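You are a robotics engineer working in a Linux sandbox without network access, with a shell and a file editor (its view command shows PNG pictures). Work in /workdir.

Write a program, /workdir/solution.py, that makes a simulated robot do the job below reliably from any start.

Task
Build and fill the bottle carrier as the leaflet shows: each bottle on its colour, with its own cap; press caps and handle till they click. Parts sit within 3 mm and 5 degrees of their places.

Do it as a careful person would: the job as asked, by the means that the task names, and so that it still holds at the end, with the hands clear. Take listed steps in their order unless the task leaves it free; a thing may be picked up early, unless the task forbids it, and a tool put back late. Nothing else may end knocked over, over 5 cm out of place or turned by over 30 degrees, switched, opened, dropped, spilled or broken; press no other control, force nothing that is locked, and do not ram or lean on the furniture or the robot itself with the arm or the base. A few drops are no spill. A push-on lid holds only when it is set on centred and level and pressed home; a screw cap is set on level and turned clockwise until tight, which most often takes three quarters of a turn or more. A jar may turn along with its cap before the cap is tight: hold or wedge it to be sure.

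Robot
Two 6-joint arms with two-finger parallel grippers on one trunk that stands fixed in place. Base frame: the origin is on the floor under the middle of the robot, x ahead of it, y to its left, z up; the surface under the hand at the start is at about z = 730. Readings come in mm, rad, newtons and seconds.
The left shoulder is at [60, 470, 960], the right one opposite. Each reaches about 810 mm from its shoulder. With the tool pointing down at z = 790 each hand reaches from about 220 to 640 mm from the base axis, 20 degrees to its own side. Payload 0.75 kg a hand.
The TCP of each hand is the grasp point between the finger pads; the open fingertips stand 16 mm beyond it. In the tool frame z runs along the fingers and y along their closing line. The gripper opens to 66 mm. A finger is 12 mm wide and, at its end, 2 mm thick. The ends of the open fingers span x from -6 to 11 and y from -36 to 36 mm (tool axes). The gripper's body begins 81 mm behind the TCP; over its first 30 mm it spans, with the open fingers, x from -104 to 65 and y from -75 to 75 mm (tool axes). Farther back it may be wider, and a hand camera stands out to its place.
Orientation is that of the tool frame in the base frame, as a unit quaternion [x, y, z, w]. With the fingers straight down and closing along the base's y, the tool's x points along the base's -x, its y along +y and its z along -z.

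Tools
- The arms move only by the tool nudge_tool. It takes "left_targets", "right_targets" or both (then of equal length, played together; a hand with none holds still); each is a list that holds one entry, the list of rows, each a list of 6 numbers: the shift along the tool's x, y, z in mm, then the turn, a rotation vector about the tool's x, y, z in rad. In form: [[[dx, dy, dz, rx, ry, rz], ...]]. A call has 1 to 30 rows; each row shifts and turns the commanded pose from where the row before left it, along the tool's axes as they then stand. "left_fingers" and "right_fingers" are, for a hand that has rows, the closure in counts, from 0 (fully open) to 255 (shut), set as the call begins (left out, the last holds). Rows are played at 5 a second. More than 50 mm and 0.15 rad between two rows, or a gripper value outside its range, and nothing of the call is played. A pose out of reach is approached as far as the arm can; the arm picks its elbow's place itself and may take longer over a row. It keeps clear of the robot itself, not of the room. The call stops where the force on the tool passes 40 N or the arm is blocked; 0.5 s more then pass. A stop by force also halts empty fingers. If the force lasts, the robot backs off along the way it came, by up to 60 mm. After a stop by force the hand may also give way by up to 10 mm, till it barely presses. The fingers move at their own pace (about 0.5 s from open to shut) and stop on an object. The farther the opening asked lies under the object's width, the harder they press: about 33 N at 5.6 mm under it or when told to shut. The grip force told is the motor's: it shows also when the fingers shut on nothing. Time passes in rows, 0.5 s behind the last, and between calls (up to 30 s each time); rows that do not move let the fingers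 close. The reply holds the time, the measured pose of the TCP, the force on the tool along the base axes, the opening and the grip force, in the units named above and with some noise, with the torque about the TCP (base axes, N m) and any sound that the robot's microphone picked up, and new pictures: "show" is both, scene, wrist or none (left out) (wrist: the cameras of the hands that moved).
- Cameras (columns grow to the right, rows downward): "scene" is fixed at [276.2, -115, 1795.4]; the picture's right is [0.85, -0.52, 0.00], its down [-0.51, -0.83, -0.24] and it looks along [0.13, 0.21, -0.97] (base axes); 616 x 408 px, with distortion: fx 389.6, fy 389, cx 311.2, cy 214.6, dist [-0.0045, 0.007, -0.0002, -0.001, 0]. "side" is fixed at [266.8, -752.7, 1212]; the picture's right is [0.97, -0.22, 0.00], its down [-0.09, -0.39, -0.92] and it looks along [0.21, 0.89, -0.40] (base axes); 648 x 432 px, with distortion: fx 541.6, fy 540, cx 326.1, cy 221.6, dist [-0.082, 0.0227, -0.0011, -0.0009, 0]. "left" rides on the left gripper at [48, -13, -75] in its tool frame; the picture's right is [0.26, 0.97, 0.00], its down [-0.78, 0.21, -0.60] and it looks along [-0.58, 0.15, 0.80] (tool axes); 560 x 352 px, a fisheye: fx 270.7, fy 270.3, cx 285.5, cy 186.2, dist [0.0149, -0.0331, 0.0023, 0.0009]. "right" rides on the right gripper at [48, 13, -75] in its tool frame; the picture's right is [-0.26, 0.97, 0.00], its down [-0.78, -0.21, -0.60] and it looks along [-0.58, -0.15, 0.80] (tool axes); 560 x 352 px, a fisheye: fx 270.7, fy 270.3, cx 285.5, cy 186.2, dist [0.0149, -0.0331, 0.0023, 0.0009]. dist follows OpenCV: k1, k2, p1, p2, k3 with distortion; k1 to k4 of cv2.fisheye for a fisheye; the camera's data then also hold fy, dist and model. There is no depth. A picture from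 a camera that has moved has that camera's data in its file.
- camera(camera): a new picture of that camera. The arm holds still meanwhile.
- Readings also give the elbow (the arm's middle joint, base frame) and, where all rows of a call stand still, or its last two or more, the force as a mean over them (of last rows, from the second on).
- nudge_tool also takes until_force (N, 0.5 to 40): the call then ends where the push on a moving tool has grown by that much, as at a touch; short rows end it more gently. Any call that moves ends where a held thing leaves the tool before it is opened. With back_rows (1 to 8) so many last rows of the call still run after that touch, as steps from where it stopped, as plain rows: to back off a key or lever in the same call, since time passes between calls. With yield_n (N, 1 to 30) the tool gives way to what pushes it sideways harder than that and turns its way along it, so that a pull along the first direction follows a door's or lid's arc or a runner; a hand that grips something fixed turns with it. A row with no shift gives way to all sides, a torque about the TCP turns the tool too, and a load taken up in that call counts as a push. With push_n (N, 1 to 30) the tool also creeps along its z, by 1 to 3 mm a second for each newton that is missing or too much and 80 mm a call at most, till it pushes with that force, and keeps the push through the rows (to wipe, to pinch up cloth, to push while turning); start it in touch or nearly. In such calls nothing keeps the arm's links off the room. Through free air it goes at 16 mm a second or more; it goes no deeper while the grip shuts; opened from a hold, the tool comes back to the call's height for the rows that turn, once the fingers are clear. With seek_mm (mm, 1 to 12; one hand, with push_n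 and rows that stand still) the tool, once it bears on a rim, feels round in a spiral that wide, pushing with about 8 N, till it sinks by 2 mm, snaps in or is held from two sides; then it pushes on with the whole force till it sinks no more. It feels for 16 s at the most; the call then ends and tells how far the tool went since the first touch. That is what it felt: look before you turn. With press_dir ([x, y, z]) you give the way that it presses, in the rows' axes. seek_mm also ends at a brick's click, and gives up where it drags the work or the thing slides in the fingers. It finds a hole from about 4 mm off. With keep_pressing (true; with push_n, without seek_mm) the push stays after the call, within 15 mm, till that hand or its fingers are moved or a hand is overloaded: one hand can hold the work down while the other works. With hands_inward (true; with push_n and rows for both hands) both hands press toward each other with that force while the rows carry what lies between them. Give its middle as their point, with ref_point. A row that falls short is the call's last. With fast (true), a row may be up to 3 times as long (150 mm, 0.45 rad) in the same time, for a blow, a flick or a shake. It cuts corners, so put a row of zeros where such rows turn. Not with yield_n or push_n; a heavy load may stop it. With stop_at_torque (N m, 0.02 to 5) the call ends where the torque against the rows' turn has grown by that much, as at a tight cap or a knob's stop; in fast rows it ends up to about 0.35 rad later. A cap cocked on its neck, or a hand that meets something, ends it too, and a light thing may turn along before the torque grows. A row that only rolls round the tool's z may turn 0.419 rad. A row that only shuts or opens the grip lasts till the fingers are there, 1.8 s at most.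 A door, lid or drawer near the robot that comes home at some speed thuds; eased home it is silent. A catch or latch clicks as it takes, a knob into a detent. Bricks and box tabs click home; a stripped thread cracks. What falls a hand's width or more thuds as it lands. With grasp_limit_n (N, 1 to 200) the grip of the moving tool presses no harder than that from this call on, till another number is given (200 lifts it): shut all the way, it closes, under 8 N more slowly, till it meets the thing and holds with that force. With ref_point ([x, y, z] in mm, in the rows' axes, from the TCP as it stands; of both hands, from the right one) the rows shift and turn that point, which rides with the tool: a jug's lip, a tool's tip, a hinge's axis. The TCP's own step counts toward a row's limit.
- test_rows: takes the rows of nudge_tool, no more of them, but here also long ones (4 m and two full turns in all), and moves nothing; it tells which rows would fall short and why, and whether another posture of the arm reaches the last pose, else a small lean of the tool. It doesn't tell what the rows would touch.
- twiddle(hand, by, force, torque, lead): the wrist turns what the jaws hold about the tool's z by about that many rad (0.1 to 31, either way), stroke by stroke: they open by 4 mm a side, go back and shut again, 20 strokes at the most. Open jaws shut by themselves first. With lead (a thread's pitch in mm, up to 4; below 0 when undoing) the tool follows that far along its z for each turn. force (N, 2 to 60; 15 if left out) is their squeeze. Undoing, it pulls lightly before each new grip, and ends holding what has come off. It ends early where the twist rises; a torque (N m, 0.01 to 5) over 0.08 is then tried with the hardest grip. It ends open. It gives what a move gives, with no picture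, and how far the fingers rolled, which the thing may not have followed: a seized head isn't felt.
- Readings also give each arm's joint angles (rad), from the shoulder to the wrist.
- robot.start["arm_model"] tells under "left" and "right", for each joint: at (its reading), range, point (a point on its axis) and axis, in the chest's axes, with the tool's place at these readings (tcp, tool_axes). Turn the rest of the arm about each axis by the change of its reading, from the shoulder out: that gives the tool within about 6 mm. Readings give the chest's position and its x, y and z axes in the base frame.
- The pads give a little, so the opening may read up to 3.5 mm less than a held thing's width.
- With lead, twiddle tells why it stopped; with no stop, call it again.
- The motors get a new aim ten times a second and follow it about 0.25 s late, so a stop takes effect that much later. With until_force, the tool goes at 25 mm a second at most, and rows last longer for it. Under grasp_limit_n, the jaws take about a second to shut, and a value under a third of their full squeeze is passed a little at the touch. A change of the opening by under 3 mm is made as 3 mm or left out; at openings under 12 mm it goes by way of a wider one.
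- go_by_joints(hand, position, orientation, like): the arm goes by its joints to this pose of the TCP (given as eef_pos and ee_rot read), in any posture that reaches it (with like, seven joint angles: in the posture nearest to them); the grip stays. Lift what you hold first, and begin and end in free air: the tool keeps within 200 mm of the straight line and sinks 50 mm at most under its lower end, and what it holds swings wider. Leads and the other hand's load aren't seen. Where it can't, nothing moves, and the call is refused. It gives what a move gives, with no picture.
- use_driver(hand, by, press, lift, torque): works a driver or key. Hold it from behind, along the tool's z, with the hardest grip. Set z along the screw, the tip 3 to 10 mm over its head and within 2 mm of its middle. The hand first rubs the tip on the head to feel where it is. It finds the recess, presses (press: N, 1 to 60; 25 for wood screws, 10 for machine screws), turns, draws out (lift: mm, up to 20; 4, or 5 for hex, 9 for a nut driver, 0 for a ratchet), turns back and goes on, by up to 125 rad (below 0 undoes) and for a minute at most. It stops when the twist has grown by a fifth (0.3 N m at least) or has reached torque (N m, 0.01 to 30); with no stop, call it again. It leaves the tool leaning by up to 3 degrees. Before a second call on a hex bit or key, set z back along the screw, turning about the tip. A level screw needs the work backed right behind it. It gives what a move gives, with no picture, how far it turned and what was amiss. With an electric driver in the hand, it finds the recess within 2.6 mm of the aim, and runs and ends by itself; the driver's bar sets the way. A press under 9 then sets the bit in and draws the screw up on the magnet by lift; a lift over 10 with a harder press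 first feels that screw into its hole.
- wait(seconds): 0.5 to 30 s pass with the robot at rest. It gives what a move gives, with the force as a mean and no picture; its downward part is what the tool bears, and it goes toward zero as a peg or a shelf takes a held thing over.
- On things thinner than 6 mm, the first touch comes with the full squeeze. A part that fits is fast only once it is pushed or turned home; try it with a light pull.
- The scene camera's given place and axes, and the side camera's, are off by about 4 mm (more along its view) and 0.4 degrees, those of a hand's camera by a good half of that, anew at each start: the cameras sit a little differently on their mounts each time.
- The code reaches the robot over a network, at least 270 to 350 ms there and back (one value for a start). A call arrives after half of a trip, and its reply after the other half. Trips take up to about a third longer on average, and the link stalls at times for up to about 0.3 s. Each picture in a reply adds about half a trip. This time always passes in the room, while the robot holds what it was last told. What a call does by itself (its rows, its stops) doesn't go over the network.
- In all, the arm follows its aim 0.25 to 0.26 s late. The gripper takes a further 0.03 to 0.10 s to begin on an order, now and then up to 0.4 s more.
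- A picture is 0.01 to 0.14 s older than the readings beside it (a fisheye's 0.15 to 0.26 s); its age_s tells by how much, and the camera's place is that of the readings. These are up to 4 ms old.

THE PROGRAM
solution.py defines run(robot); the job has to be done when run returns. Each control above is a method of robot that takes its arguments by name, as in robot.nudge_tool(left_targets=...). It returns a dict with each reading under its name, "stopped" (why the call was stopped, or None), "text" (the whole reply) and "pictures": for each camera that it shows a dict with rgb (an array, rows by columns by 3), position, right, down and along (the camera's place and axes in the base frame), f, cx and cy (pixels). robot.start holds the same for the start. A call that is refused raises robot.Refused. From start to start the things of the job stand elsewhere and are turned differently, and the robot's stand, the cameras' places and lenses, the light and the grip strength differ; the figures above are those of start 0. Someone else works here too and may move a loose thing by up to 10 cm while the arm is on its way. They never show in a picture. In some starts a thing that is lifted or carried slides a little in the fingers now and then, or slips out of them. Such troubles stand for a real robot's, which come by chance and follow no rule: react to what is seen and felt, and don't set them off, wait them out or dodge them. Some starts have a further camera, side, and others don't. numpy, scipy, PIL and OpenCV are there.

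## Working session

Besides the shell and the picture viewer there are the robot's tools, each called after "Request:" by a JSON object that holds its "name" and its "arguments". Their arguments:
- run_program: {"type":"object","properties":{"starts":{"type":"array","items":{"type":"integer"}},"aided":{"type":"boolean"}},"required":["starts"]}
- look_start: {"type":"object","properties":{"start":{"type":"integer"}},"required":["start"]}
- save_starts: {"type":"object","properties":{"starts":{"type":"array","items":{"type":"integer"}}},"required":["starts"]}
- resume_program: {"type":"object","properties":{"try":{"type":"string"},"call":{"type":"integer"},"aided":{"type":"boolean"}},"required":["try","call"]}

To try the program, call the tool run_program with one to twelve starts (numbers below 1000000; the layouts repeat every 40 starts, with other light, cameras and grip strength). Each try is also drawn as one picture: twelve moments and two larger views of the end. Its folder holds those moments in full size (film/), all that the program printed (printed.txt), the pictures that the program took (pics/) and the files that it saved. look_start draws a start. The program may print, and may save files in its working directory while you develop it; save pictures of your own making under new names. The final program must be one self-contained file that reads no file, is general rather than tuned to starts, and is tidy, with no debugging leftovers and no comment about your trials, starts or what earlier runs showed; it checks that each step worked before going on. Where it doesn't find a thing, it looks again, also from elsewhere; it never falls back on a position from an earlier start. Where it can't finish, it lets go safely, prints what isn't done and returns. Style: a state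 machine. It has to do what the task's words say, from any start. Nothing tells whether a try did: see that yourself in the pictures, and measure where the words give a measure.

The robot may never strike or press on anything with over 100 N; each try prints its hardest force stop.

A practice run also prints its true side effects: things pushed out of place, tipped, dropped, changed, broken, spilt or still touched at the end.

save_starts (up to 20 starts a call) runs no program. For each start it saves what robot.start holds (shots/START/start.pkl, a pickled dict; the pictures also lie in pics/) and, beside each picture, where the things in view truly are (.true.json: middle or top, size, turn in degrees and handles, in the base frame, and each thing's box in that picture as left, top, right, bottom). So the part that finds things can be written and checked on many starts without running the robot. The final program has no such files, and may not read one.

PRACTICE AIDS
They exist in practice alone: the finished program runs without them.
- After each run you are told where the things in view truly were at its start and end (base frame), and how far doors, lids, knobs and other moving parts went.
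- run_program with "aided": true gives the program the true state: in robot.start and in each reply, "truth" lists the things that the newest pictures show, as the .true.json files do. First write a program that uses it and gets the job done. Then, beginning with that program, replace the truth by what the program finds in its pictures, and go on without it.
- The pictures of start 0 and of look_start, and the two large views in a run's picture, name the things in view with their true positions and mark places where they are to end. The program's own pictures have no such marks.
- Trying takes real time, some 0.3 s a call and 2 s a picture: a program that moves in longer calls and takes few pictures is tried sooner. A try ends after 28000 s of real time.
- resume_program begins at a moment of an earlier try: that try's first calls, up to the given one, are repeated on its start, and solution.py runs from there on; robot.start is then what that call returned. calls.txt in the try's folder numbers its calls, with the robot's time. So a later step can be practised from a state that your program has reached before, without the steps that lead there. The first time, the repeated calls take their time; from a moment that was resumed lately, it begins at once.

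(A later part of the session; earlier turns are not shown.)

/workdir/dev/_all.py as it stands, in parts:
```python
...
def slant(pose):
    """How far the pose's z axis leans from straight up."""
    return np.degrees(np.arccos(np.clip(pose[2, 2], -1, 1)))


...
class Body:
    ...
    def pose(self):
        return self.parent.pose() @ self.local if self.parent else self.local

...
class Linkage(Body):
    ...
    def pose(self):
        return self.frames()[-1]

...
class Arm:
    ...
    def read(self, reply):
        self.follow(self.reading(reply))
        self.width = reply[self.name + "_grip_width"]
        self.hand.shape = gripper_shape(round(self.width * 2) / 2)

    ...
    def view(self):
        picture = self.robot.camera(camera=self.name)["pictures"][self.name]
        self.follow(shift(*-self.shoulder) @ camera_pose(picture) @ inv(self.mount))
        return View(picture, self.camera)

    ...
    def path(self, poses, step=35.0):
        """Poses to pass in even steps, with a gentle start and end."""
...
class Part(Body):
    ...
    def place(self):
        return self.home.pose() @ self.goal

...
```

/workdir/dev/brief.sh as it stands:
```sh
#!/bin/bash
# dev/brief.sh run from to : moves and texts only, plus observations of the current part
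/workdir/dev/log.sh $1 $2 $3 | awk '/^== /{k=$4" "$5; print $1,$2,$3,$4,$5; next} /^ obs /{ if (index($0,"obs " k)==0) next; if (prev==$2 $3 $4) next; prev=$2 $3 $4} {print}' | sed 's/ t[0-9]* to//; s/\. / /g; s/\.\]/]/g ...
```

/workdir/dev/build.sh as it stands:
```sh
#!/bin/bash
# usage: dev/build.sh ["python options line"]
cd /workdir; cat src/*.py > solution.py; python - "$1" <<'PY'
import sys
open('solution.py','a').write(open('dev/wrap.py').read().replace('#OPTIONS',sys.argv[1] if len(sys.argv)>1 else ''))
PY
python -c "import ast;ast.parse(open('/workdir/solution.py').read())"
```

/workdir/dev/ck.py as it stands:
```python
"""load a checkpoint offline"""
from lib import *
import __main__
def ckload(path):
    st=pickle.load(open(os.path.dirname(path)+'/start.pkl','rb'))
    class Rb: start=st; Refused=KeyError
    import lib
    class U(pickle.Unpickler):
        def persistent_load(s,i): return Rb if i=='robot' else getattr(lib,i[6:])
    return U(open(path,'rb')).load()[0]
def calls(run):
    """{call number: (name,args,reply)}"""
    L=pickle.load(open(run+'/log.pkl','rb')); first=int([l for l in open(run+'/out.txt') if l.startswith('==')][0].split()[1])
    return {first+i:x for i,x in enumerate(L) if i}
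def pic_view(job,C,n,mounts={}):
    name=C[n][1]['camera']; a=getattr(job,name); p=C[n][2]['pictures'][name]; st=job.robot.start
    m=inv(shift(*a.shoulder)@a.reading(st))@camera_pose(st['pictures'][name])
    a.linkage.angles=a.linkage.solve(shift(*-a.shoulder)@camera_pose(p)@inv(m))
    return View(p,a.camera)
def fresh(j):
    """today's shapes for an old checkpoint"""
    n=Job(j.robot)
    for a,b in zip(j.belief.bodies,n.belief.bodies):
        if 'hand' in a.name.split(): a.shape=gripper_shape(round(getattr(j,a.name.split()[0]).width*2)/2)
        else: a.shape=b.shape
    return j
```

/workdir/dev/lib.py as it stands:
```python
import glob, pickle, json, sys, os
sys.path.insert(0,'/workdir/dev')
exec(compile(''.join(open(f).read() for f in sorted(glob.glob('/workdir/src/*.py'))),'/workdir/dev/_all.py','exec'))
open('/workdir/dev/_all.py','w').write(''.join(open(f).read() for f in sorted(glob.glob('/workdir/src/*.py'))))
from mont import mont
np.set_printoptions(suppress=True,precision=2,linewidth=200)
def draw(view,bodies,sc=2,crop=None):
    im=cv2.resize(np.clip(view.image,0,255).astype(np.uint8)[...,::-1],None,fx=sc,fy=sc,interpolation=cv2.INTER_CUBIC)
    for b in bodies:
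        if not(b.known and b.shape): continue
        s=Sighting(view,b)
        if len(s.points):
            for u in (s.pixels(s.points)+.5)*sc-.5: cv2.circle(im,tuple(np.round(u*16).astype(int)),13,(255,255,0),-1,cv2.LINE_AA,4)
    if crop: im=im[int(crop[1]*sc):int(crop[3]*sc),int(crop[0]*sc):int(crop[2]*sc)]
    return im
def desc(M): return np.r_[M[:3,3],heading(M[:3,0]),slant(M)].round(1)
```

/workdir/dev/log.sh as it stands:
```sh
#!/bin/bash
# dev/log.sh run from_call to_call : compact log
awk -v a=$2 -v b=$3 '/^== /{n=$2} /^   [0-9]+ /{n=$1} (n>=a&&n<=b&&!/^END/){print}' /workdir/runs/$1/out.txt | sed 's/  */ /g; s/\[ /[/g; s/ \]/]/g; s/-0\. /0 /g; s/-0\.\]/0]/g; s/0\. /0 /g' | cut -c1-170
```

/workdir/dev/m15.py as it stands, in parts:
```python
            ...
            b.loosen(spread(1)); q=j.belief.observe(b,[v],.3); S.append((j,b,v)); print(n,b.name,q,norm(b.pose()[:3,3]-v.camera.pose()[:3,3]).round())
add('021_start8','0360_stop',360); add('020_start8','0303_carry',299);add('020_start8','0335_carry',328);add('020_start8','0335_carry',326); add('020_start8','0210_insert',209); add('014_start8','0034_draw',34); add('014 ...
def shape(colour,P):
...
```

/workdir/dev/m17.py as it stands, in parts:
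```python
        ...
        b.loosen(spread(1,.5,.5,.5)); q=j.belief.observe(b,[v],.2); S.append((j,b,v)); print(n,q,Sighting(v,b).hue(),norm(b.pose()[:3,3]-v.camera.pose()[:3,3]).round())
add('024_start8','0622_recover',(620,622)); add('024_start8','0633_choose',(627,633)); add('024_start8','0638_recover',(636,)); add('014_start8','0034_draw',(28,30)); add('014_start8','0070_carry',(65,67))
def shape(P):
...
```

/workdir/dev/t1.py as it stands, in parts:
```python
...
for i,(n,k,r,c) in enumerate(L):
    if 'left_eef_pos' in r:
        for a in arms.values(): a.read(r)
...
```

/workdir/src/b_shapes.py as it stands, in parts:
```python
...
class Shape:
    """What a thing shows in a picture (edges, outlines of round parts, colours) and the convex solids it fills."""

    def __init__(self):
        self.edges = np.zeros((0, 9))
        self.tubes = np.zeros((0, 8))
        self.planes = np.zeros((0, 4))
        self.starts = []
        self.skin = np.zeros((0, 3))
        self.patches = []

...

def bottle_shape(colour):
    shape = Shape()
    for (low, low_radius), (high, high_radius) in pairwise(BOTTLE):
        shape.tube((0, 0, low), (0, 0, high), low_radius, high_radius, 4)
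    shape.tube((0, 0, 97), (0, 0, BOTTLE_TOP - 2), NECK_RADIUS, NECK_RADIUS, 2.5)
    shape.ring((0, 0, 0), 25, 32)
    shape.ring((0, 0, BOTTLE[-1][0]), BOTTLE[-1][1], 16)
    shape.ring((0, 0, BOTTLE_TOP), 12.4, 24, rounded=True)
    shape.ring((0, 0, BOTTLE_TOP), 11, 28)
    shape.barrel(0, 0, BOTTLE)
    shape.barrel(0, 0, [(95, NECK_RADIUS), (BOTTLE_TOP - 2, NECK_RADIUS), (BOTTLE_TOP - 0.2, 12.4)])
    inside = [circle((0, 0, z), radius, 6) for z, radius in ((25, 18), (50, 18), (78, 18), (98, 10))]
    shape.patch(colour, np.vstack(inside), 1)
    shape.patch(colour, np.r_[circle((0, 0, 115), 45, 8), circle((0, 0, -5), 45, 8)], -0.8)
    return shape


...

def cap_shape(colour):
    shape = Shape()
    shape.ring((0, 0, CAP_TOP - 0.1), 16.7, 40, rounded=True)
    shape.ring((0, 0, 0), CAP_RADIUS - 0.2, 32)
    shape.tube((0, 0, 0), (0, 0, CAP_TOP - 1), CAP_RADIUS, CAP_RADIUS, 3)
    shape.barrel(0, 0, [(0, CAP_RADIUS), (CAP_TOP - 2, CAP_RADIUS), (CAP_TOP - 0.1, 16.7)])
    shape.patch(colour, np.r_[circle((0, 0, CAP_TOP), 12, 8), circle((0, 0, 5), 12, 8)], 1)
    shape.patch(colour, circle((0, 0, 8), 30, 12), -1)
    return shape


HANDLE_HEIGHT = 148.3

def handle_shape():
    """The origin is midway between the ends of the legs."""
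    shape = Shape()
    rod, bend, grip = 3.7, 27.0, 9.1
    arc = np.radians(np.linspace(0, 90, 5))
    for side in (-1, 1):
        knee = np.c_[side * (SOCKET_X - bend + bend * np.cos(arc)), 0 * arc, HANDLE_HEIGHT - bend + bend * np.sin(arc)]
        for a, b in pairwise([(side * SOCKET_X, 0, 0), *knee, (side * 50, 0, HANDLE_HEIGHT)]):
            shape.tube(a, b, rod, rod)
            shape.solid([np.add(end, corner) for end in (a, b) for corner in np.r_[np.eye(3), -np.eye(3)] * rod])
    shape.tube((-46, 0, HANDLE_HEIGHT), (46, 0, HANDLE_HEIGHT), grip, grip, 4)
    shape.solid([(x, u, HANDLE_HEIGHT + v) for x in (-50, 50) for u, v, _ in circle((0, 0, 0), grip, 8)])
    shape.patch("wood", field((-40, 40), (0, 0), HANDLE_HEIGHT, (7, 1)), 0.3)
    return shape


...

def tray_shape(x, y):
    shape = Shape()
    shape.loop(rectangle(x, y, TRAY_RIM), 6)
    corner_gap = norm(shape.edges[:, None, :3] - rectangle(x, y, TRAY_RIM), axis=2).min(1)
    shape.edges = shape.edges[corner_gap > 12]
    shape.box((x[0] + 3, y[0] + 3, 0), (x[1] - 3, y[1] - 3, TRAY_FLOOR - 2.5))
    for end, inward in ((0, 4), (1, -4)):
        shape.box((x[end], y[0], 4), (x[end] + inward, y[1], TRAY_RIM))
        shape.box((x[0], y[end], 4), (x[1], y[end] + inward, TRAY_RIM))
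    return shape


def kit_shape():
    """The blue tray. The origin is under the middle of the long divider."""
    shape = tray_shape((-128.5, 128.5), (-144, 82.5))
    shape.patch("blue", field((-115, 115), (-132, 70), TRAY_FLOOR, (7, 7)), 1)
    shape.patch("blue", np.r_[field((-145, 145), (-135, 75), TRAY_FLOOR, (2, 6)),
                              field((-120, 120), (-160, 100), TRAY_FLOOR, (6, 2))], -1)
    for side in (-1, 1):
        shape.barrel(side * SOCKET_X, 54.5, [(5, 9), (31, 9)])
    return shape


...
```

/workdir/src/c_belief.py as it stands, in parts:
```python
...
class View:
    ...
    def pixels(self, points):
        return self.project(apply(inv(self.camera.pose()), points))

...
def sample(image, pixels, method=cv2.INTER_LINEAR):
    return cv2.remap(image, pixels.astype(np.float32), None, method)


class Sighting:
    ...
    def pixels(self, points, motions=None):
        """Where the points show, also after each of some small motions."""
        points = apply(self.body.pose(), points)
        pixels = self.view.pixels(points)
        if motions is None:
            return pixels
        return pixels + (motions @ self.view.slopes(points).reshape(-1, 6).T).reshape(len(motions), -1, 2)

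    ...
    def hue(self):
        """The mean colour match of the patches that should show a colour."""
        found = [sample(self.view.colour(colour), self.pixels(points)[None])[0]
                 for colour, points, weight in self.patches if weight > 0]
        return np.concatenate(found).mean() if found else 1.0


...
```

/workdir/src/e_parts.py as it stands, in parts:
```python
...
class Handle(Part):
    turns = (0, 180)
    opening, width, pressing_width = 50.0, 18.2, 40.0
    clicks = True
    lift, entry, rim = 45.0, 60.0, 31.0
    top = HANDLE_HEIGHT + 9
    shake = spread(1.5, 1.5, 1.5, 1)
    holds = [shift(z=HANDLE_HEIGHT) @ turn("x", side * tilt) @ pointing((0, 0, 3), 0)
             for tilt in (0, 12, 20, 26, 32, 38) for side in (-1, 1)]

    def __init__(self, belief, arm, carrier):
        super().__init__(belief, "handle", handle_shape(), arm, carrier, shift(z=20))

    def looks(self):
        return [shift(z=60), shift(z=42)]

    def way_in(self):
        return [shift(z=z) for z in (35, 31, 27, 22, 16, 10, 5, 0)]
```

View /workdir/view/a.png

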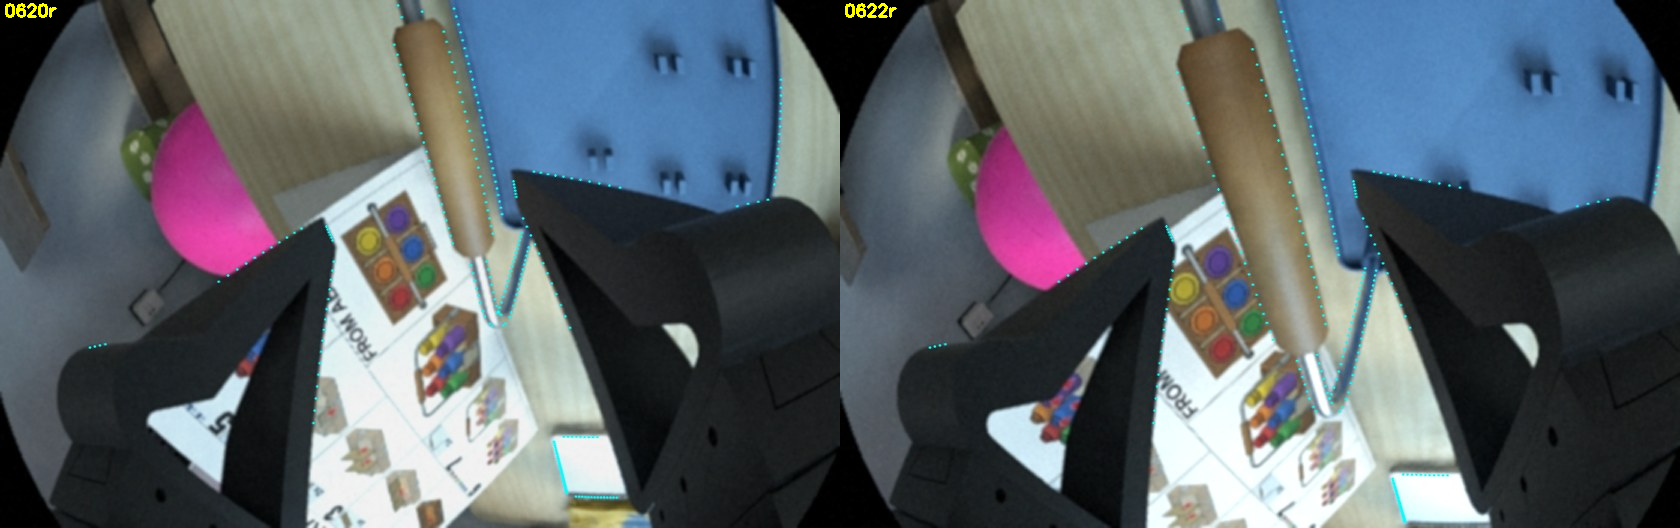

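```bash
cd /workdir; python - <<'E'
s=open('src/c_belief.py').read()
def rep(a,b):
    global s
    assert s.count(a)==1,a
    s=s.replace(a,b)
rep('''        """The mean colour match of the patches that should show a colour."""
        found = [sample(self.view.colour(colour), self.pixels(points)[None])[0]
                 for colour, points, weight in self.patches if weight > 0]
        return np.concatenate(found).mean() if found else 1.0
''','''        """How well the picture shows the colour that the body is known by."""
        for colour, points, weight in self.patches:
            if colour == self.body.shape.colour and weight > 0:
                return sample(self.view.colour(colour), self.pixels(points)[None]).mean()
        return 1.0
''')
open('src/c_belief.py','w').write(s)
s=open('src/b_shapes.py').read()
rep("    def __init__(self):\n        self.edges","    def __init__(self, colour=None):\n        self.colour = colour\n        self.edges")
rep("def bottle_shape(colour):\n    shape = Shape()","def bottle_shape(colour):\n    shape = Shape(colour)")
rep("def cap_shape(colour):\n    shape = Shape()","def cap_shape(colour):\n    shape = Shape(colour)")
rep("def tray_shape(x, y):\n    shape = Shape()","def tray_shape(x, y, colour=None):\n    shape = Shape(colour)")
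rep("tray_shape((-128.5, 128.5), (-144, 82.5))",'tray_shape((-128.5, 128.5), (-144, 82.5), "blue")')
open('src/b_shapes.py','w').write(s)
E
cd dev; grep -h "obs handle" ../runs/014_start8/out.txt ../runs/020_start8/out.txt | awk '{print $3,$4}' | tr '\n' ' '; sed -i "s/add('014_start8','0034_draw',(28,30))/add('024_start8','0633_choose',(629,631))/" m17.py; OMP_NUM_THREADS=1 python m17.py
```

```text
0027r q=0.70 0027r q=0.68 0029r q=0.82 0065r q=0.01 0067r q=0.65 0097r q=0.66 0131r q=0.85 0233l q=0.71 0236l q=0.86 0244l q=0.81 0258l q=0.79 0228l q=0.74 0231l q=0.88 0244l q=0.80 0258l q=0.81 0277l q=0.93 0280l q=0.96 0294l q=0.93 620 0.8857142857142857 1.0 299.0
622 0.7181818181818181 1.0 245.0
627 0.88125 1.0 342.0
633 0.8 1.0 392.0
636 0.8666666666666667 1.0 298.0
629 0.8529411764705882 1.0 520.0
631 None 1.0 406.0
65 0.8095238095238095 1.0 246.0
67 0.75 1.0 206.0
9 0.7522992271943957
grip 9.1 0.2 [666. 703. 749. 774. 762.]
rod 3.7 0.2 [731. 750. 772. 763. 715.]
bend 27.0 1.5 [762. 769. 773. 762. 760.]
SX 110.5 0.4 [765. 770. 774. 770. 762.]
H 148.3 0.7 [773. 769. 772. 761. 734.]
grip 9.299999999999999 0.1 [738. 760. 773. 780. 773.]
rod 3.7 0.1 [750. 768. 774. 772. 760.]
{'H': np.float64(146.9), 'SX': np.float64(110.5), 'rod': np.float64(3.7), 'bend': np.float64(27.0), 'grip': np.float64(9.399999999999999)}
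```

View /workdir/view/a.png

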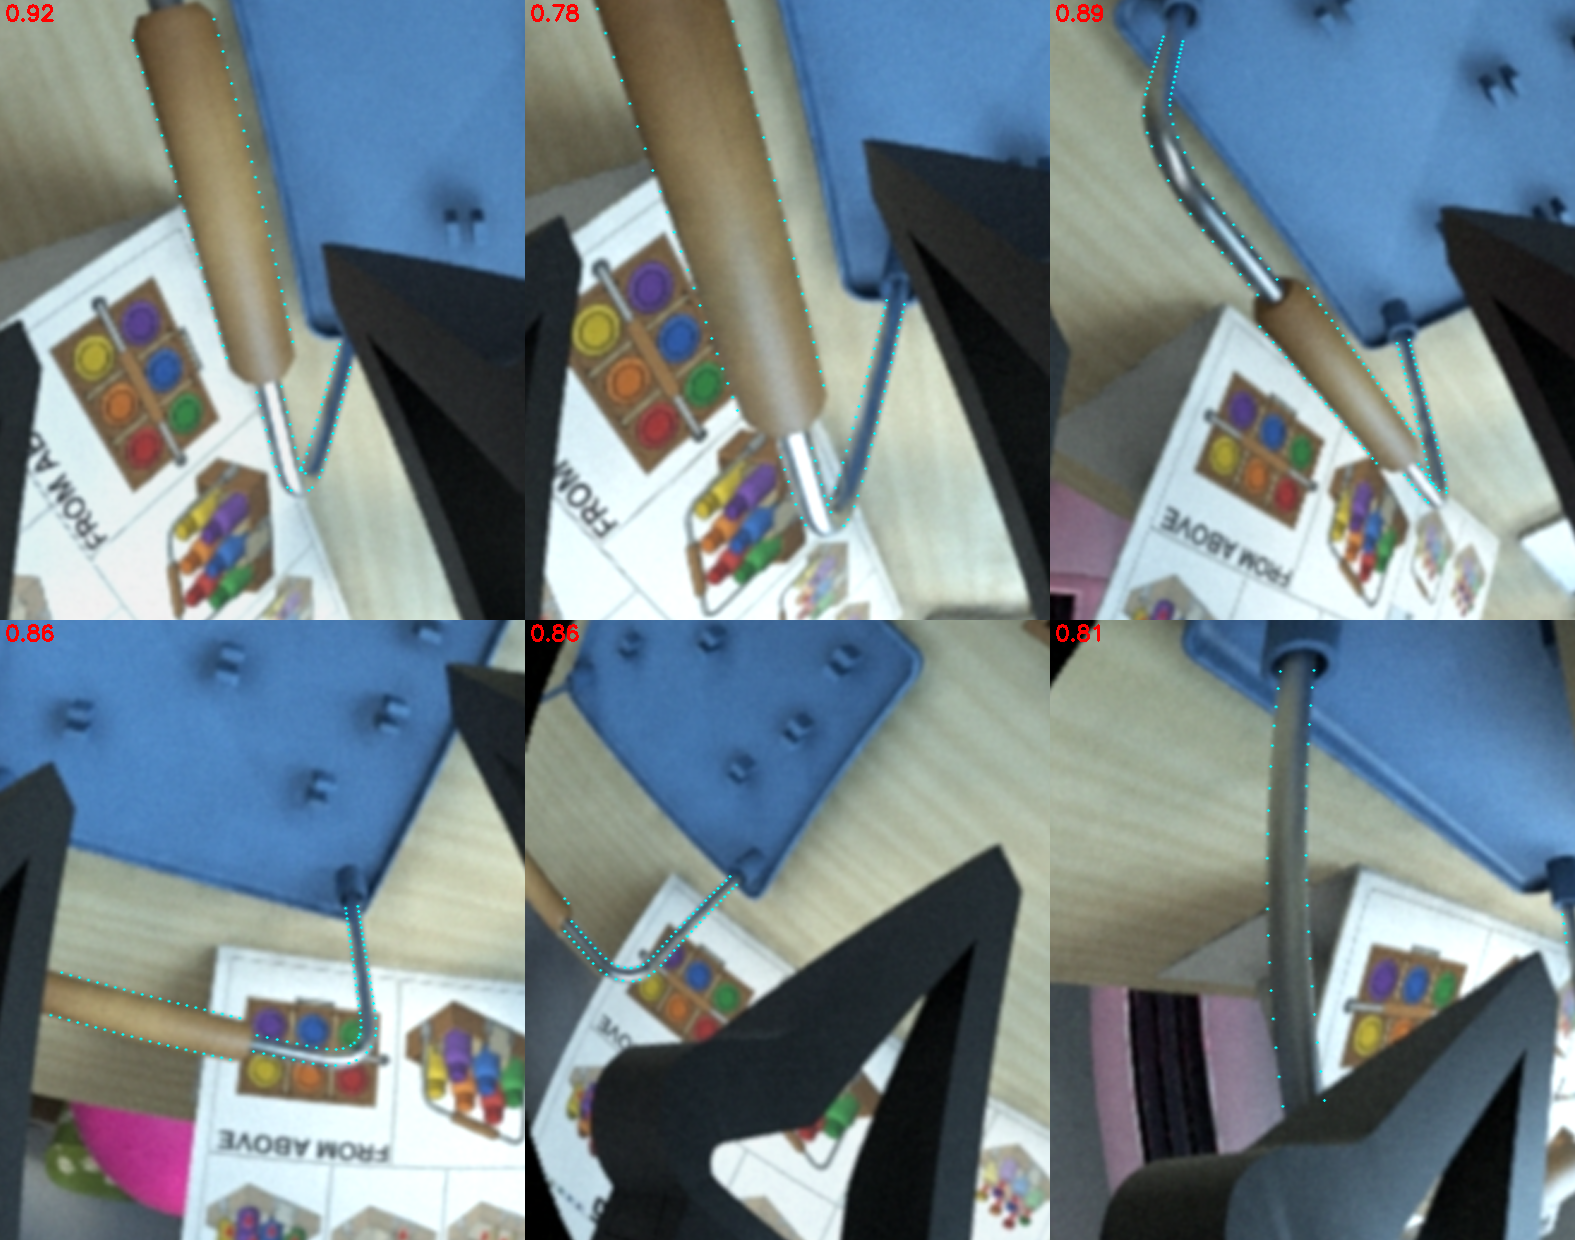

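```bash
cd /workdir; sed -i 's/rod, bend, grip = 3.7, 27.0, 9.1/rod, bend, grip = 3.7, 27.0, 9.4/; s/^HANDLE_HEIGHT = 148.3/HANDLE_HEIGHT = 148.0/' src/b_shapes.py; sed -i 's/50.0, 18.2, 40.0/50.0, 18.8, 40.0/' src/e_parts.py; dev/build.sh "RESUME='/workdir/runs/024_start8/ck/0615_choose.pkl'; UNTIL='job.handle.attempts>1 or job.setbacks>1'"
```

```text
(no output)
```

Request:
{"name": "resume_program", "arguments": {"try": "runs/024_start8", "call": 615, "aided": true}}

```text
start 8: the program ran to its end; ended at 1091 s after 77 calls; force stops 0; side effects: bc handle is still touched; picture: runs/025_start8/film.png
truly, at the start (base frame, mm): plywood carrier base middle [470.0, -12.0, 755.0], turned 2.0 degrees; long divider middle [575.0, -298.0, 766.0], turned -96.0 degrees; short divider middle [525.0, -248.0, 766.0], turned -96.0 degrees; short divider middle [470.0, -242.0, 766.0], turned -96.0 degrees; picnic name plate middle [482.0, -367.0, 765.0], turned -96.0 degrees; red juice bottle middle [575.0, 275.0, 789.0], turned -90.0 degrees; orange juice bottle middle [652.0, 351.0, 789.0], turned -90.0 degrees; yellow juice bottle middle [575.0, 199.0, 789.0], turned -90.0 degrees; green juice bottle middle [652.0, 199.0, 789.0], turned -90.0 degrees; blue juice bottle middle [575.0, 351.0, 789.0], turned -90.0 degrees; purple juice bottle middle [652.0, 275.0, 789.0], turned -90.0 degrees; red juice cap middle [513.0, 187.0, 744.0], turned -90.0 degrees; orange juice cap middle [465.0, 223.0, 744.0], turned -90.0 degrees; yellow juice cap middle [426.0, 413.0, 738.0], turned -10.0 degrees; green juice cap middle [465.0, 363.0, 744.0], turned -90.0 degrees; blue juice cap middle [513.0, 257.0, 744.0], turned -90.0 degrees
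truly, at the end (base frame, mm): plywood carrier base middle [303.0, -25.0, 787.0], turned -87.0 degrees; long divider middle [308.0, -24.0, 799.0], turned -87.0 degrees; short divider middle [305.0, 8.0, 798.0], turned -177.0 degrees; short divider middle [310.0, -56.0, 800.0], turned -176.0 degrees; picnic name plate middle [234.0, -29.0, 804.0], turned -87.0 degrees; red juice bottle middle [335.0, 42.0, 820.0], turned -117.0 degrees; orange juice bottle middle [340.0, -23.0, 822.0], turned -162.0 degrees; yellow juice bottle middle [343.0, -87.0, 823.0], turned -87.0 degrees; green juice bottle middle [270.0, 36.0, 821.0], turned -131.0 degrees; blue juice bottle middle [272.0, -24.0, 822.0], turned -116.0 degrees; purple juice bottle middle [280.0, -94.0, 824.0], turned -146.0 degrees; red juice cap middle [335.0, 43.0, 873.0], turned -72.0 degrees; orange juice cap middle [340.0, -22.0, 874.0], turned -133.0 degrees; yellow juice cap middle [343.0, -86.0, 875.0], turned 24.0 degrees; green juice cap middle [270.0, 37.0, 873.0], turned -128.0 degrees; blue juice cap middle [273.0, -23.0, 875.0], turned -116.0 degrees
```

```bash
cd /workdir; sed -i 's/k=$4" "$5; print/k=($5 ~ \/^t=\/) ? $4 : $4" "$5; print/' dev/brief.sh; dev/brief.sh 025_start8 615 700 130
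```

```text
== 615 choose purple cap
== 615 grasp handle t=0
 617 l [300 330 1000] err [-1.2 0.4 -1] 0.4d F [2 -2 1] 
 618 r fingers 61 w 49.9 F 0.1
 619 r [618 -301 960] err [-0.2 -1 -1.8] 0.4d F [-8 -2 -1] 
 obs handle 0620r q=0.89 [-1.3 1.3 0 0 0 0.2]
 621 r [628 -300 908] err [-1.5 -0.7 -3.3] 0.5d F [2 1 2] 
 obs handle 0622r q=0.84 [0.6 -0.4 0 -0.1 0 0]
 623 r [632 -301 886] err [-0.7 0.6 -1.1] 0.5d F [-6 -2 0] 
 624 r fingers 254 w 15.7 F 33.1
 625 r [632 -300 930] err [-0.7 -0.1 -1.9] 0.6d F [1 0 -4] 
== 625 carry handle t=992
 626 l fingers 0 w 66.1 F 0.1
 627 l [390 99 990] err [0.4 2.7 -2.9] 0.6d F [-4 3 1] 
 628 r [308 -18 960] err [-1.9 0.6 -1.1] 0.3d F [0 1 1] [-0.6 -2.5 58.9]
 obs handle 0629l+0630r q=0.83 [0.9 0 1 0.3 0.1 -0.1]
 631 r [309 -16 941] err [-0.4 0.1 -0.3] 0.2d F [1 1 0] [0.2 -0.4 41.7]
 obs handle 0632l+0633r q=0.88 [-0.9 -0.1 -0.2 -0.1 0.3 0.1]
== 633 insert handle t=1010
 634 r [309 -16 934] err [-0.3 0.2 0] 0.4d F [0 0 0] [-0.9 -0.7 35]
 635 r [309 -16 934] err [-0.5 0.2 -1.4] 0.3d F [0 1 2] [-0.5 -1 33.6]
 636 r [309 -16 934] err [0.2 -1.4 -2.7] 0.6d F [0 -2 -1] [1.8 -0.2 32.3]
 637 r [309 -16 934] err [0.8 -1.6 -2.7] 0.5d F [0 -3 0] [2.3 0.4 32.3]
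 638 r [309 -16 934] err [0.9 -0.2 -2.7] 0.3d F [-1 0 0] [0 1.2 32.3]
 639 r [309 -16 934] err [0.9 -0.2 -2.9] 0.3d F [0 -1 -1] [0 1.2 32.1]
 640 r [309 -16 930] err [0.9 0.6 -0.2] 0.4d F [1 1 2] [-1.2 1.2 30.8]
 641 r [309 -16 926] err [0.7 0.6 -0.6] 0.4d F [0 1 2] [-1.3 0.7 26.4]
 642 r [309 -16 921] err [0.5 0.6 0.1] 0.4d F [0 1 2] [-1.3 0.4 22.1]
 643 r [309 -16 915] err [0.1 0.3 -0.2] 0.5d F [0 1 2] [-1 0 15.7]
 644 r [309 -16 909] err [0.3 0.4 0] 0.5d F [0 0 1] [-1.2 0.4 10]
 645 r [309 -16 904] err [0.5 0.3 -0.2] 0.5d F [1 0 5] [-0.8 0.9 4.8]
 646 r [309 -16 899] err [1 0.8 4.7] 0.5d F [-1 -2 12] [-1.7 1.4 4.7]
 647 r [309 -16 899] err [1.4 1.4 4] 0.8d F [0 0 14] 4 [-2.8 2.3 4]
 648 r [309 -16 899] err [1.4 1.3 3.9] 0.8d F [-1 1 16] 8 [-3 2.2 3.9]
 649 r [309 -16 903] err [1.1 0.9 0.3] 0.7d F [-1 -1 8] [-2.2 1.7 4.2]
== 649 release handle t=1028
 650 r fingers 135 w 31.3 F 0.0
 651 r [310 -15 963] err [-0.7 1.3 1.2] 0.6d F [0 0 -3] 
 obs handle 0652l+0653r q=0.91 [1.3 0.1 1 0.5 -0.7 -0.3]
== 653 check handle t=1032
handle False False [-1.2 1.8 5.2 0.6 0 -0.3]
== 653 press handle t=1032
 654 r fingers 100 w 40.3 F 0.0
 655 r [312 -16 954] err [-1 1.3 1.5] 0.3d F [-3 -4 0] 
 656 r [312 -16 936] err [-0.9 0.5 0.4] 0.3d F [0 1 2] 
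 657 r [312 -16 936] err [0 -0.3 -0.8] 0.3d F [-2 -1 1] 
 658 r [312 -16 928] err [0.6 0.2 1.3] 0.4d F [-1 1 2] 
 659 r [312 -16 928] err [0.7 0.3 0.9] 0.4d F [1 3 10] 4
 660 r [312 -16 928] err [0.9 0.4 1] 0.4d F [2 3 16] 8
 661 r [312 -16 928] err [1 0.3 1] 0.4d F [0 0 16] 12
 662 r [312 -16 928] err [0.9 -0.1 0.6] 0.4d F [-2 0 18] 16
 TXT 663 ['heard: snap']
 663 r [312 -16 928] err [0.4 -0.2 0.3] 0.4d F [1 3 22] 20
 664 r [312 -16 928] err [0.4 -0.1 0] 0.4d F [0 0 4] 
 665 r [312 -16 983] err [0.3 -0.1 1.8] 0.6d F [0 -1 -3] 
 obs handle 0666l+0667r q=0.90 [0.8 -1.2 -0.6 -0.5 -0.3 0]
== 667 check handle t=1051
handle False True [-0.4 0.7 4.5 0.1 -0.3 -0.3]
== 667 press handle t=1051
 668 r [312 -17 953] err [0.1 0.4 2] 0.5d F [0 1 2] 
 669 r [312 -17 935] err [-0.2 0.1 1.6] 0.2d F [1 1 2] 
 670 r [312 -17 927] err [-0.1 0.4 1.9] 0.3d F [0 1 1] 
 671 r [312 -17 927] err [0.1 0.3 0.4] 0.2d F [0 1 9] 4
 672 r [312 -17 927] err [0.1 0.3 1] 0.2d F [0 2 12] 8
 673 r [312 -17 927] err [0.1 0.3 1] 0.2d F [2 3 17] 12
 674 r [312 -17 927] err [0.1 0.3 1] 0.2d F [2 4 21] 16
 675 r [312 -17 927] err [0.2 0.2 1.1] 0.2d F [0 0 24] 20
 676 r [312 -17 927] err [0.1 0.2 1] 0.2d F [-1 0 26] 24
 677 r [312 -17 927] err [0.1 0 1] 0.2d F [3 4 32] 28
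 678 r [312 -17 927] err [0.1 0 1] 0.2d F [1 4 35] 32
 679 r [312 -17 928] err [0 0.2 0] 0.2d F [-2 -2 3] 
 680 r [312 -16 983] err [-0.4 -0.4 2.5] 0.3d F [0 0 -3] 
 obs handle 0681l+0682r q=0.90 [-0.1 -0.3 -0.1 -0.1 0.1 0]
== 682 check handle t=1068
handle False True [-0.4 0.4 4.4 0 -0.2 -0.2]
== 682 choose handle t=1068
== 682 grasp handle t=1068
 683 l [300 330 1000] err [1 0.6 0] 0.6d F [2 -1 1] 
 684 r fingers 61 w 50.2 F 0.0
 685 r [309 -17 980] err [0.1 -0.7 -2.8] 0.3d F [-1 -2 1] 
 obs handle 0686r q=0.84 [0 -0.3 0 0 0 -0.1]
 687 r [309 -17 927] err [-0.5 0.9 2.1] 0.1d F [1 0 1] 
 obs handle 0688r q=0.86 [0.3 -0.2 0 0 0 0.1]
 689 r [309 -17 905] err [-1.1 1.2 0.9] 0.0d F [1 1 2] 
 690 r [309 -17 905] err [-0.3 -0.8 -0.7] 0.2d F [1 1 1] 
 691 r fingers 254 w 15.5 F 33.0
 692 r [309 -18 948] err [-1 -2.3 -13] 1.5d F [1 1 -11] [5 -3.4 36.5]
== 692 carry handle t=1091
```

```bash
cd /workdir/dev; cat > m18.py <<'E'
from ck import *
for run,rng,name in(('020_start8',range(208,219),'red juice bottle'),('020_start8',range(230,246),None),('020_start8',range(257,268),None),('020_start8',range(279,296),None),('020_start8',range(307,325),None),('021_start8',range(340,358),None),('024_start8',range(593,616),'purple juice bottle')):
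    C=calls('../runs/'+run); 
    f=[x for x in sorted(glob.glob(f'../runs/{run}/ck/*_insert.pkl')) if int(os.path.basename(x)[:4]) in rng][0]; j=ckload(f); p=j.part; nm=name or p.name.replace(' ',' juice ')
    print(nm,'goal',p.place()[:3,3].round(1),'tooltilt',(180-slant(j.left.pose())).round())
    for n in rng:
        r=C[n][2]; t=[t for t in r.get('truth') or [] if t['name']==nm]
        print('  ',n,C[n][0][:3],C[n][1].get('left_fingers',''),t[0]['centre'] if t else '',t[0]['tilt'] if t else '',r.get('left_eef_pos',''))
E
OMP_NUM_THREADS=1 python m18.py
```

```text
red juice bottle goal [271.6  44.3 737.2] tooltilt 25.0
   208 nud  [575.0, 275.0, 789.0] 0 [270.8, 45.5, 847.6]
   209 cam  [575.0, 275.0, 789.0] 0 
   210 cam  [575.0, 275.0, 789.0] 0 
   211 nud  [575.0, 275.0, 789.0] 0 [270.5, 45.1, 829.0]
   212 nud  [575.0, 275.0, 789.0] 0 [270.1, 46.0, 826.6]
   213 nud  [575.0, 275.0, 789.0] 0 [269.9, 46.0, 822.8]
   214 nud  [575.0, 275.0, 789.0] 0 [270.1, 45.8, 821.2]
   215 nud 15 [575.0, 275.0, 789.0] 0 [270.8, 45.4, 821.3]
   216 nud  [575.0, 275.0, 789.0] 0 [269.3, 46.0, 881.1]
   217 cam  [575.0, 275.0, 789.0] 0 
   218 cam  [575.0, 275.0, 789.0] 0 
purple juice bottle goal [279.4 -83.7 737.2] tooltilt 26.0
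   230 nud  [282.0, -85.0, 817.0] 0 [279.2, -80.7, 847.0]
   231 cam  [282.0, -85.0, 817.0] 0 
   232 cam  [282.0, -85.0, 817.0] 0 
   233 nud  [281.0, -84.0, 797.0] 0 [279.1, -79.7, 827.4]
   234 nud  [279.0, -84.0, 794.0] 1 [277.1, -79.6, 824.0]
   235 nud  [280.0, -83.0, 793.0] 1 [278.1, -79.2, 823.5]
   236 nud  [280.0, -84.0, 794.0] 1 [278.1, -80.0, 824.3]
   237 nud  [280.0, -85.0, 795.0] 1 [278.2, -80.6, 825.0]
   238 nud  [280.0, -86.0, 795.0] 1 [278.4, -81.1, 824.8]
   239 nud  [282.0, -86.0, 792.0] 0 [279.3, -81.4, 822.0]
   240 nud  [282.0, -86.0, 792.0] 0 [279.5, -81.6, 822.0]
   241 nud  [282.0, -86.0, 792.0] 0 [279.5, -81.6, 821.9]
   242 nud 15 [282.0, -87.0, 790.0] 0 [280.0, -81.5, 822.2]
   243 nud  [282.0, -87.0, 790.0] 0 [280.7, -81.1, 882.9]
   244 cam  [282.0, -87.0, 790.0] 0 
   245 cam  [282.0, -87.0, 790.0] 0 
orange juice bottle goal [341.9 -15.9 737.1] tooltilt 22.0
   257 nud  [343.0, -17.0, 816.0] 0 [342.6, -13.5, 847.5]
   258 cam  [343.0, -17.0, 816.0] 0 
   259 cam  [343.0, -17.0, 816.0] 0 
   260 nud  [343.0, -17.0, 797.0] 0 [342.3, -13.4, 827.9]
   261 nud  [342.0, -18.0, 796.0] 0 [341.2, -13.7, 827.2]
   262 nud  [342.0, -17.0, 792.0] 0 [341.5, -13.8, 822.6]
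   263 nud  [342.0, -18.0, 790.0] 0 [342.1, -13.7, 821.1]
   264 nud 15 [343.0, -18.0, 790.0] 0 [342.0, -13.8, 820.2]
   265 nud  [343.0, -18.0, 790.0] 0 [343.4, -12.7, 880.7]
   266 cam  [343.0, -18.0, 790.0] 0 
   267 cam  [343.0, -18.0, 790.0] 0 
yellow juice bottle goal [345.9 -79.9 737.1] tooltilt 14.0
   279 nud  [348.0, -82.0, 816.0] 0 [346.5, -81.4, 847.9]
   280 cam  [348.0, -82.0, 816.0] 0 
   281 cam  [348.0, -82.0, 816.0] 0 
   282 nud  [348.0, -80.0, 794.0] 1 [346.5, -78.9, 825.2]
   283 nud  [347.0, -81.0, 794.0] 0 [346.2, -80.5, 825.1]
   284 nud  [347.0, -81.0, 794.0] 0 [346.2, -80.3, 824.8]
   285 nud  [345.0, -81.0, 794.0] 1 [344.3, -80.4, 825.4]
   286 nud  [346.0, -81.0, 796.0] 1 [345.3, -80.1, 827.3]
   287 nud  [347.0, -84.0, 796.0] 1 [346.2, -82.4, 827.8]
   288 nud  [346.0, -81.0, 793.0] 1 [345.2, -79.9, 824.2]
   289 nud  [347.0, -83.0, 793.0] 1 [346.2, -82.0, 824.6]
   290 nud  [347.0, -83.0, 793.0] 0 [346.4, -81.5, 824.1]
   291 nud  [347.0, -81.0, 793.0] 1 [345.9, -80.5, 824.0]
   292 nud 15 [345.0, -82.0, 790.0] 0 [345.9, -80.5, 823.9]
   293 nud  [345.0, -82.0, 790.0] 0 [347.4, -81.3, 886.1]
   294 cam  [345.0, -82.0, 790.0] 0 
   295 cam  [345.0, -82.0, 790.0] 0 
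red juice bottle goal [338.4  48.  737.2] tooltilt 0.0
   307 nud  [340.0, 47.0, 817.0] 0 [340.1, 46.6, 844.6]
   308 cam  [340.0, 47.0, 816.0] 0 
   309 cam  [340.0, 47.0, 816.0] 0 
   310 nud  [339.0, 48.0, 795.0] 1 [338.8, 46.6, 823.2]
   311 nud  [339.0, 47.0, 794.0] 0 [338.9, 46.2, 822.5]
   312 nud  [339.0, 47.0, 794.0] 0 [338.9, 46.6, 821.9]
   313 nud  [339.0, 46.0, 794.0] 0 [339.5, 45.7, 821.5]
   314 nud  [339.0, 46.0, 793.0] 0 [339.5, 45.7, 821.3]
   315 nud  [339.0, 47.0, 793.0] 0 [339.3, 46.0, 821.3]
   316 nud  [339.0, 48.0, 793.0] 1 [338.4, 46.9, 821.7]
   317 nud  [339.0, 48.0, 794.0] 1 [338.5, 46.8, 821.8]
   318 nud  [341.0, 44.0, 793.0] 1 [340.6, 43.6, 821.3]
   319 nud  [340.0, 44.0, 792.0] 1 [340.6, 43.6, 820.4]
   320 nud  [339.0, 45.0, 793.0] 0 [339.5, 45.2, 821.0]
   321 nud 15 [339.0, 44.0, 790.0] 0 [339.4, 45.0, 821.0]
   322 nud  [339.0, 44.0, 790.0] 0 [339.6, 45.5, 882.0]
   323 cam  [339.0, 44.0, 790.0] 0 
   324 cam  [339.0, 44.0, 790.0] 0 
blue juice bottle goal [275.6 -19.7 737.2] tooltilt 0.0
   340 nud  [278.0, -22.0, 817.0] 0 [279.3, -23.4, 851.9]
   341 cam  [278.0, -21.0, 816.0] 0 
   342 cam  [277.0, -21.0, 815.0] 0 
   343 nud  [277.0, -21.0, 797.0] 0 [278.2, -22.5, 832.6]
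   344 nud  [276.0, -20.0, 794.0] 0 [277.3, -22.0, 829.4]
   345 nud  [276.0, -20.0, 794.0] 0 [277.2, -21.9, 829.2]
   346 nud  [274.0, -22.0, 794.0] 1 [275.9, -23.7, 828.6]
   347 nud  [275.0, -22.0, 793.0] 0 [277.0, -23.3, 828.4]
   348 nud  [276.0, -22.0, 792.0] 0 [276.8, -23.2, 826.9]
   349 nud  [276.0, -22.0, 791.0] 0 [276.9, -23.4, 825.7]
   350 nud  [276.0, -22.0, 790.0] 0 [277.1, -23.1, 825.2]
   351 nud  [276.0, -22.0, 790.0] 0 [277.2, -23.2, 825.2]
   352 nud  [276.0, -22.0, 790.0] 0 [277.2, -23.2, 825.1]
   353 nud  [276.0, -21.0, 790.0] 0 [277.0, -22.7, 825.0]
   354 nud 15 [276.0, -21.0, 790.0] 0 [277.0, -22.7, 825.0]
   355 nud  [276.0, -21.0, 790.0] 0 [276.3, -22.0, 885.3]
   356 cam  [276.0, -21.0, 790.0] 0 
   357 cam  [276.0, -21.0, 790.0] 0 
purple juice bottle goal [281.  -85.6 833.7] tooltilt 11.0
   593 nud  [282.0, -87.0, 790.0] 0 [281.4, -85.9, 876.1]
   594 cam  [282.0, -87.0, 790.0] 0 
   595 cam  [282.0, -87.0, 790.0] 0 
   596 nud  [282.0, -87.0, 790.0] 0 [283.0, -85.5, 870.1]
   597 nud  [282.0, -87.0, 790.0] 0 [281.4, -85.3, 870.0]
   598 nud  [281.0, -86.0, 790.0] 0 [280.3, -84.4, 860.9]
   599 nud  [281.0, -87.0, 790.0] 0 [280.8, -86.1, 858.1]
   600 nud  [281.0, -87.0, 790.0] 0 [280.8, -86.6, 856.6]
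   601 nud  [281.0, -87.0, 790.0] 1 [281.1, -87.2, 856.5]
   602 nud  [281.0, -88.0, 790.0] 1 [281.2, -87.7, 856.5]
   603 nud 74 [282.0, -89.0, 790.0] 0 [281.5, -87.3, 856.8]
   604 nud  [282.0, -89.0, 790.0] 0 [281.7, -85.9, 916.3]
   605 cam  [282.0, -89.0, 790.0] 0 
   606 cam  [282.0, -89.0, 790.0] 0 
   607 nud 193 [282.0, -89.0, 790.0] 0 [281.7, -87.4, 920.6]
   608 nud  [282.0, -89.0, 790.0] 0 [282.1, -87.0, 890.1]
   609 nud  [282.0, -89.0, 790.0] 0 [282.2, -87.8, 873.5]
   610 nud  [282.0, -89.0, 790.0] 0 [281.5, -88.4, 869.2]
   611 nud  [282.0, -90.0, 790.0] 1 [282.6, -89.9, 868.5]
   612 nud  [282.0, -90.0, 790.0] 1 [282.6, -89.9, 868.4]
   613 nud  [282.0, -89.0, 790.0] 0 [282.9, -89.4, 922.6]
   614 cam  [282.0, -89.0, 790.0] 0 
   615 cam  [282.0, -89.0, 790.0] 0 
```

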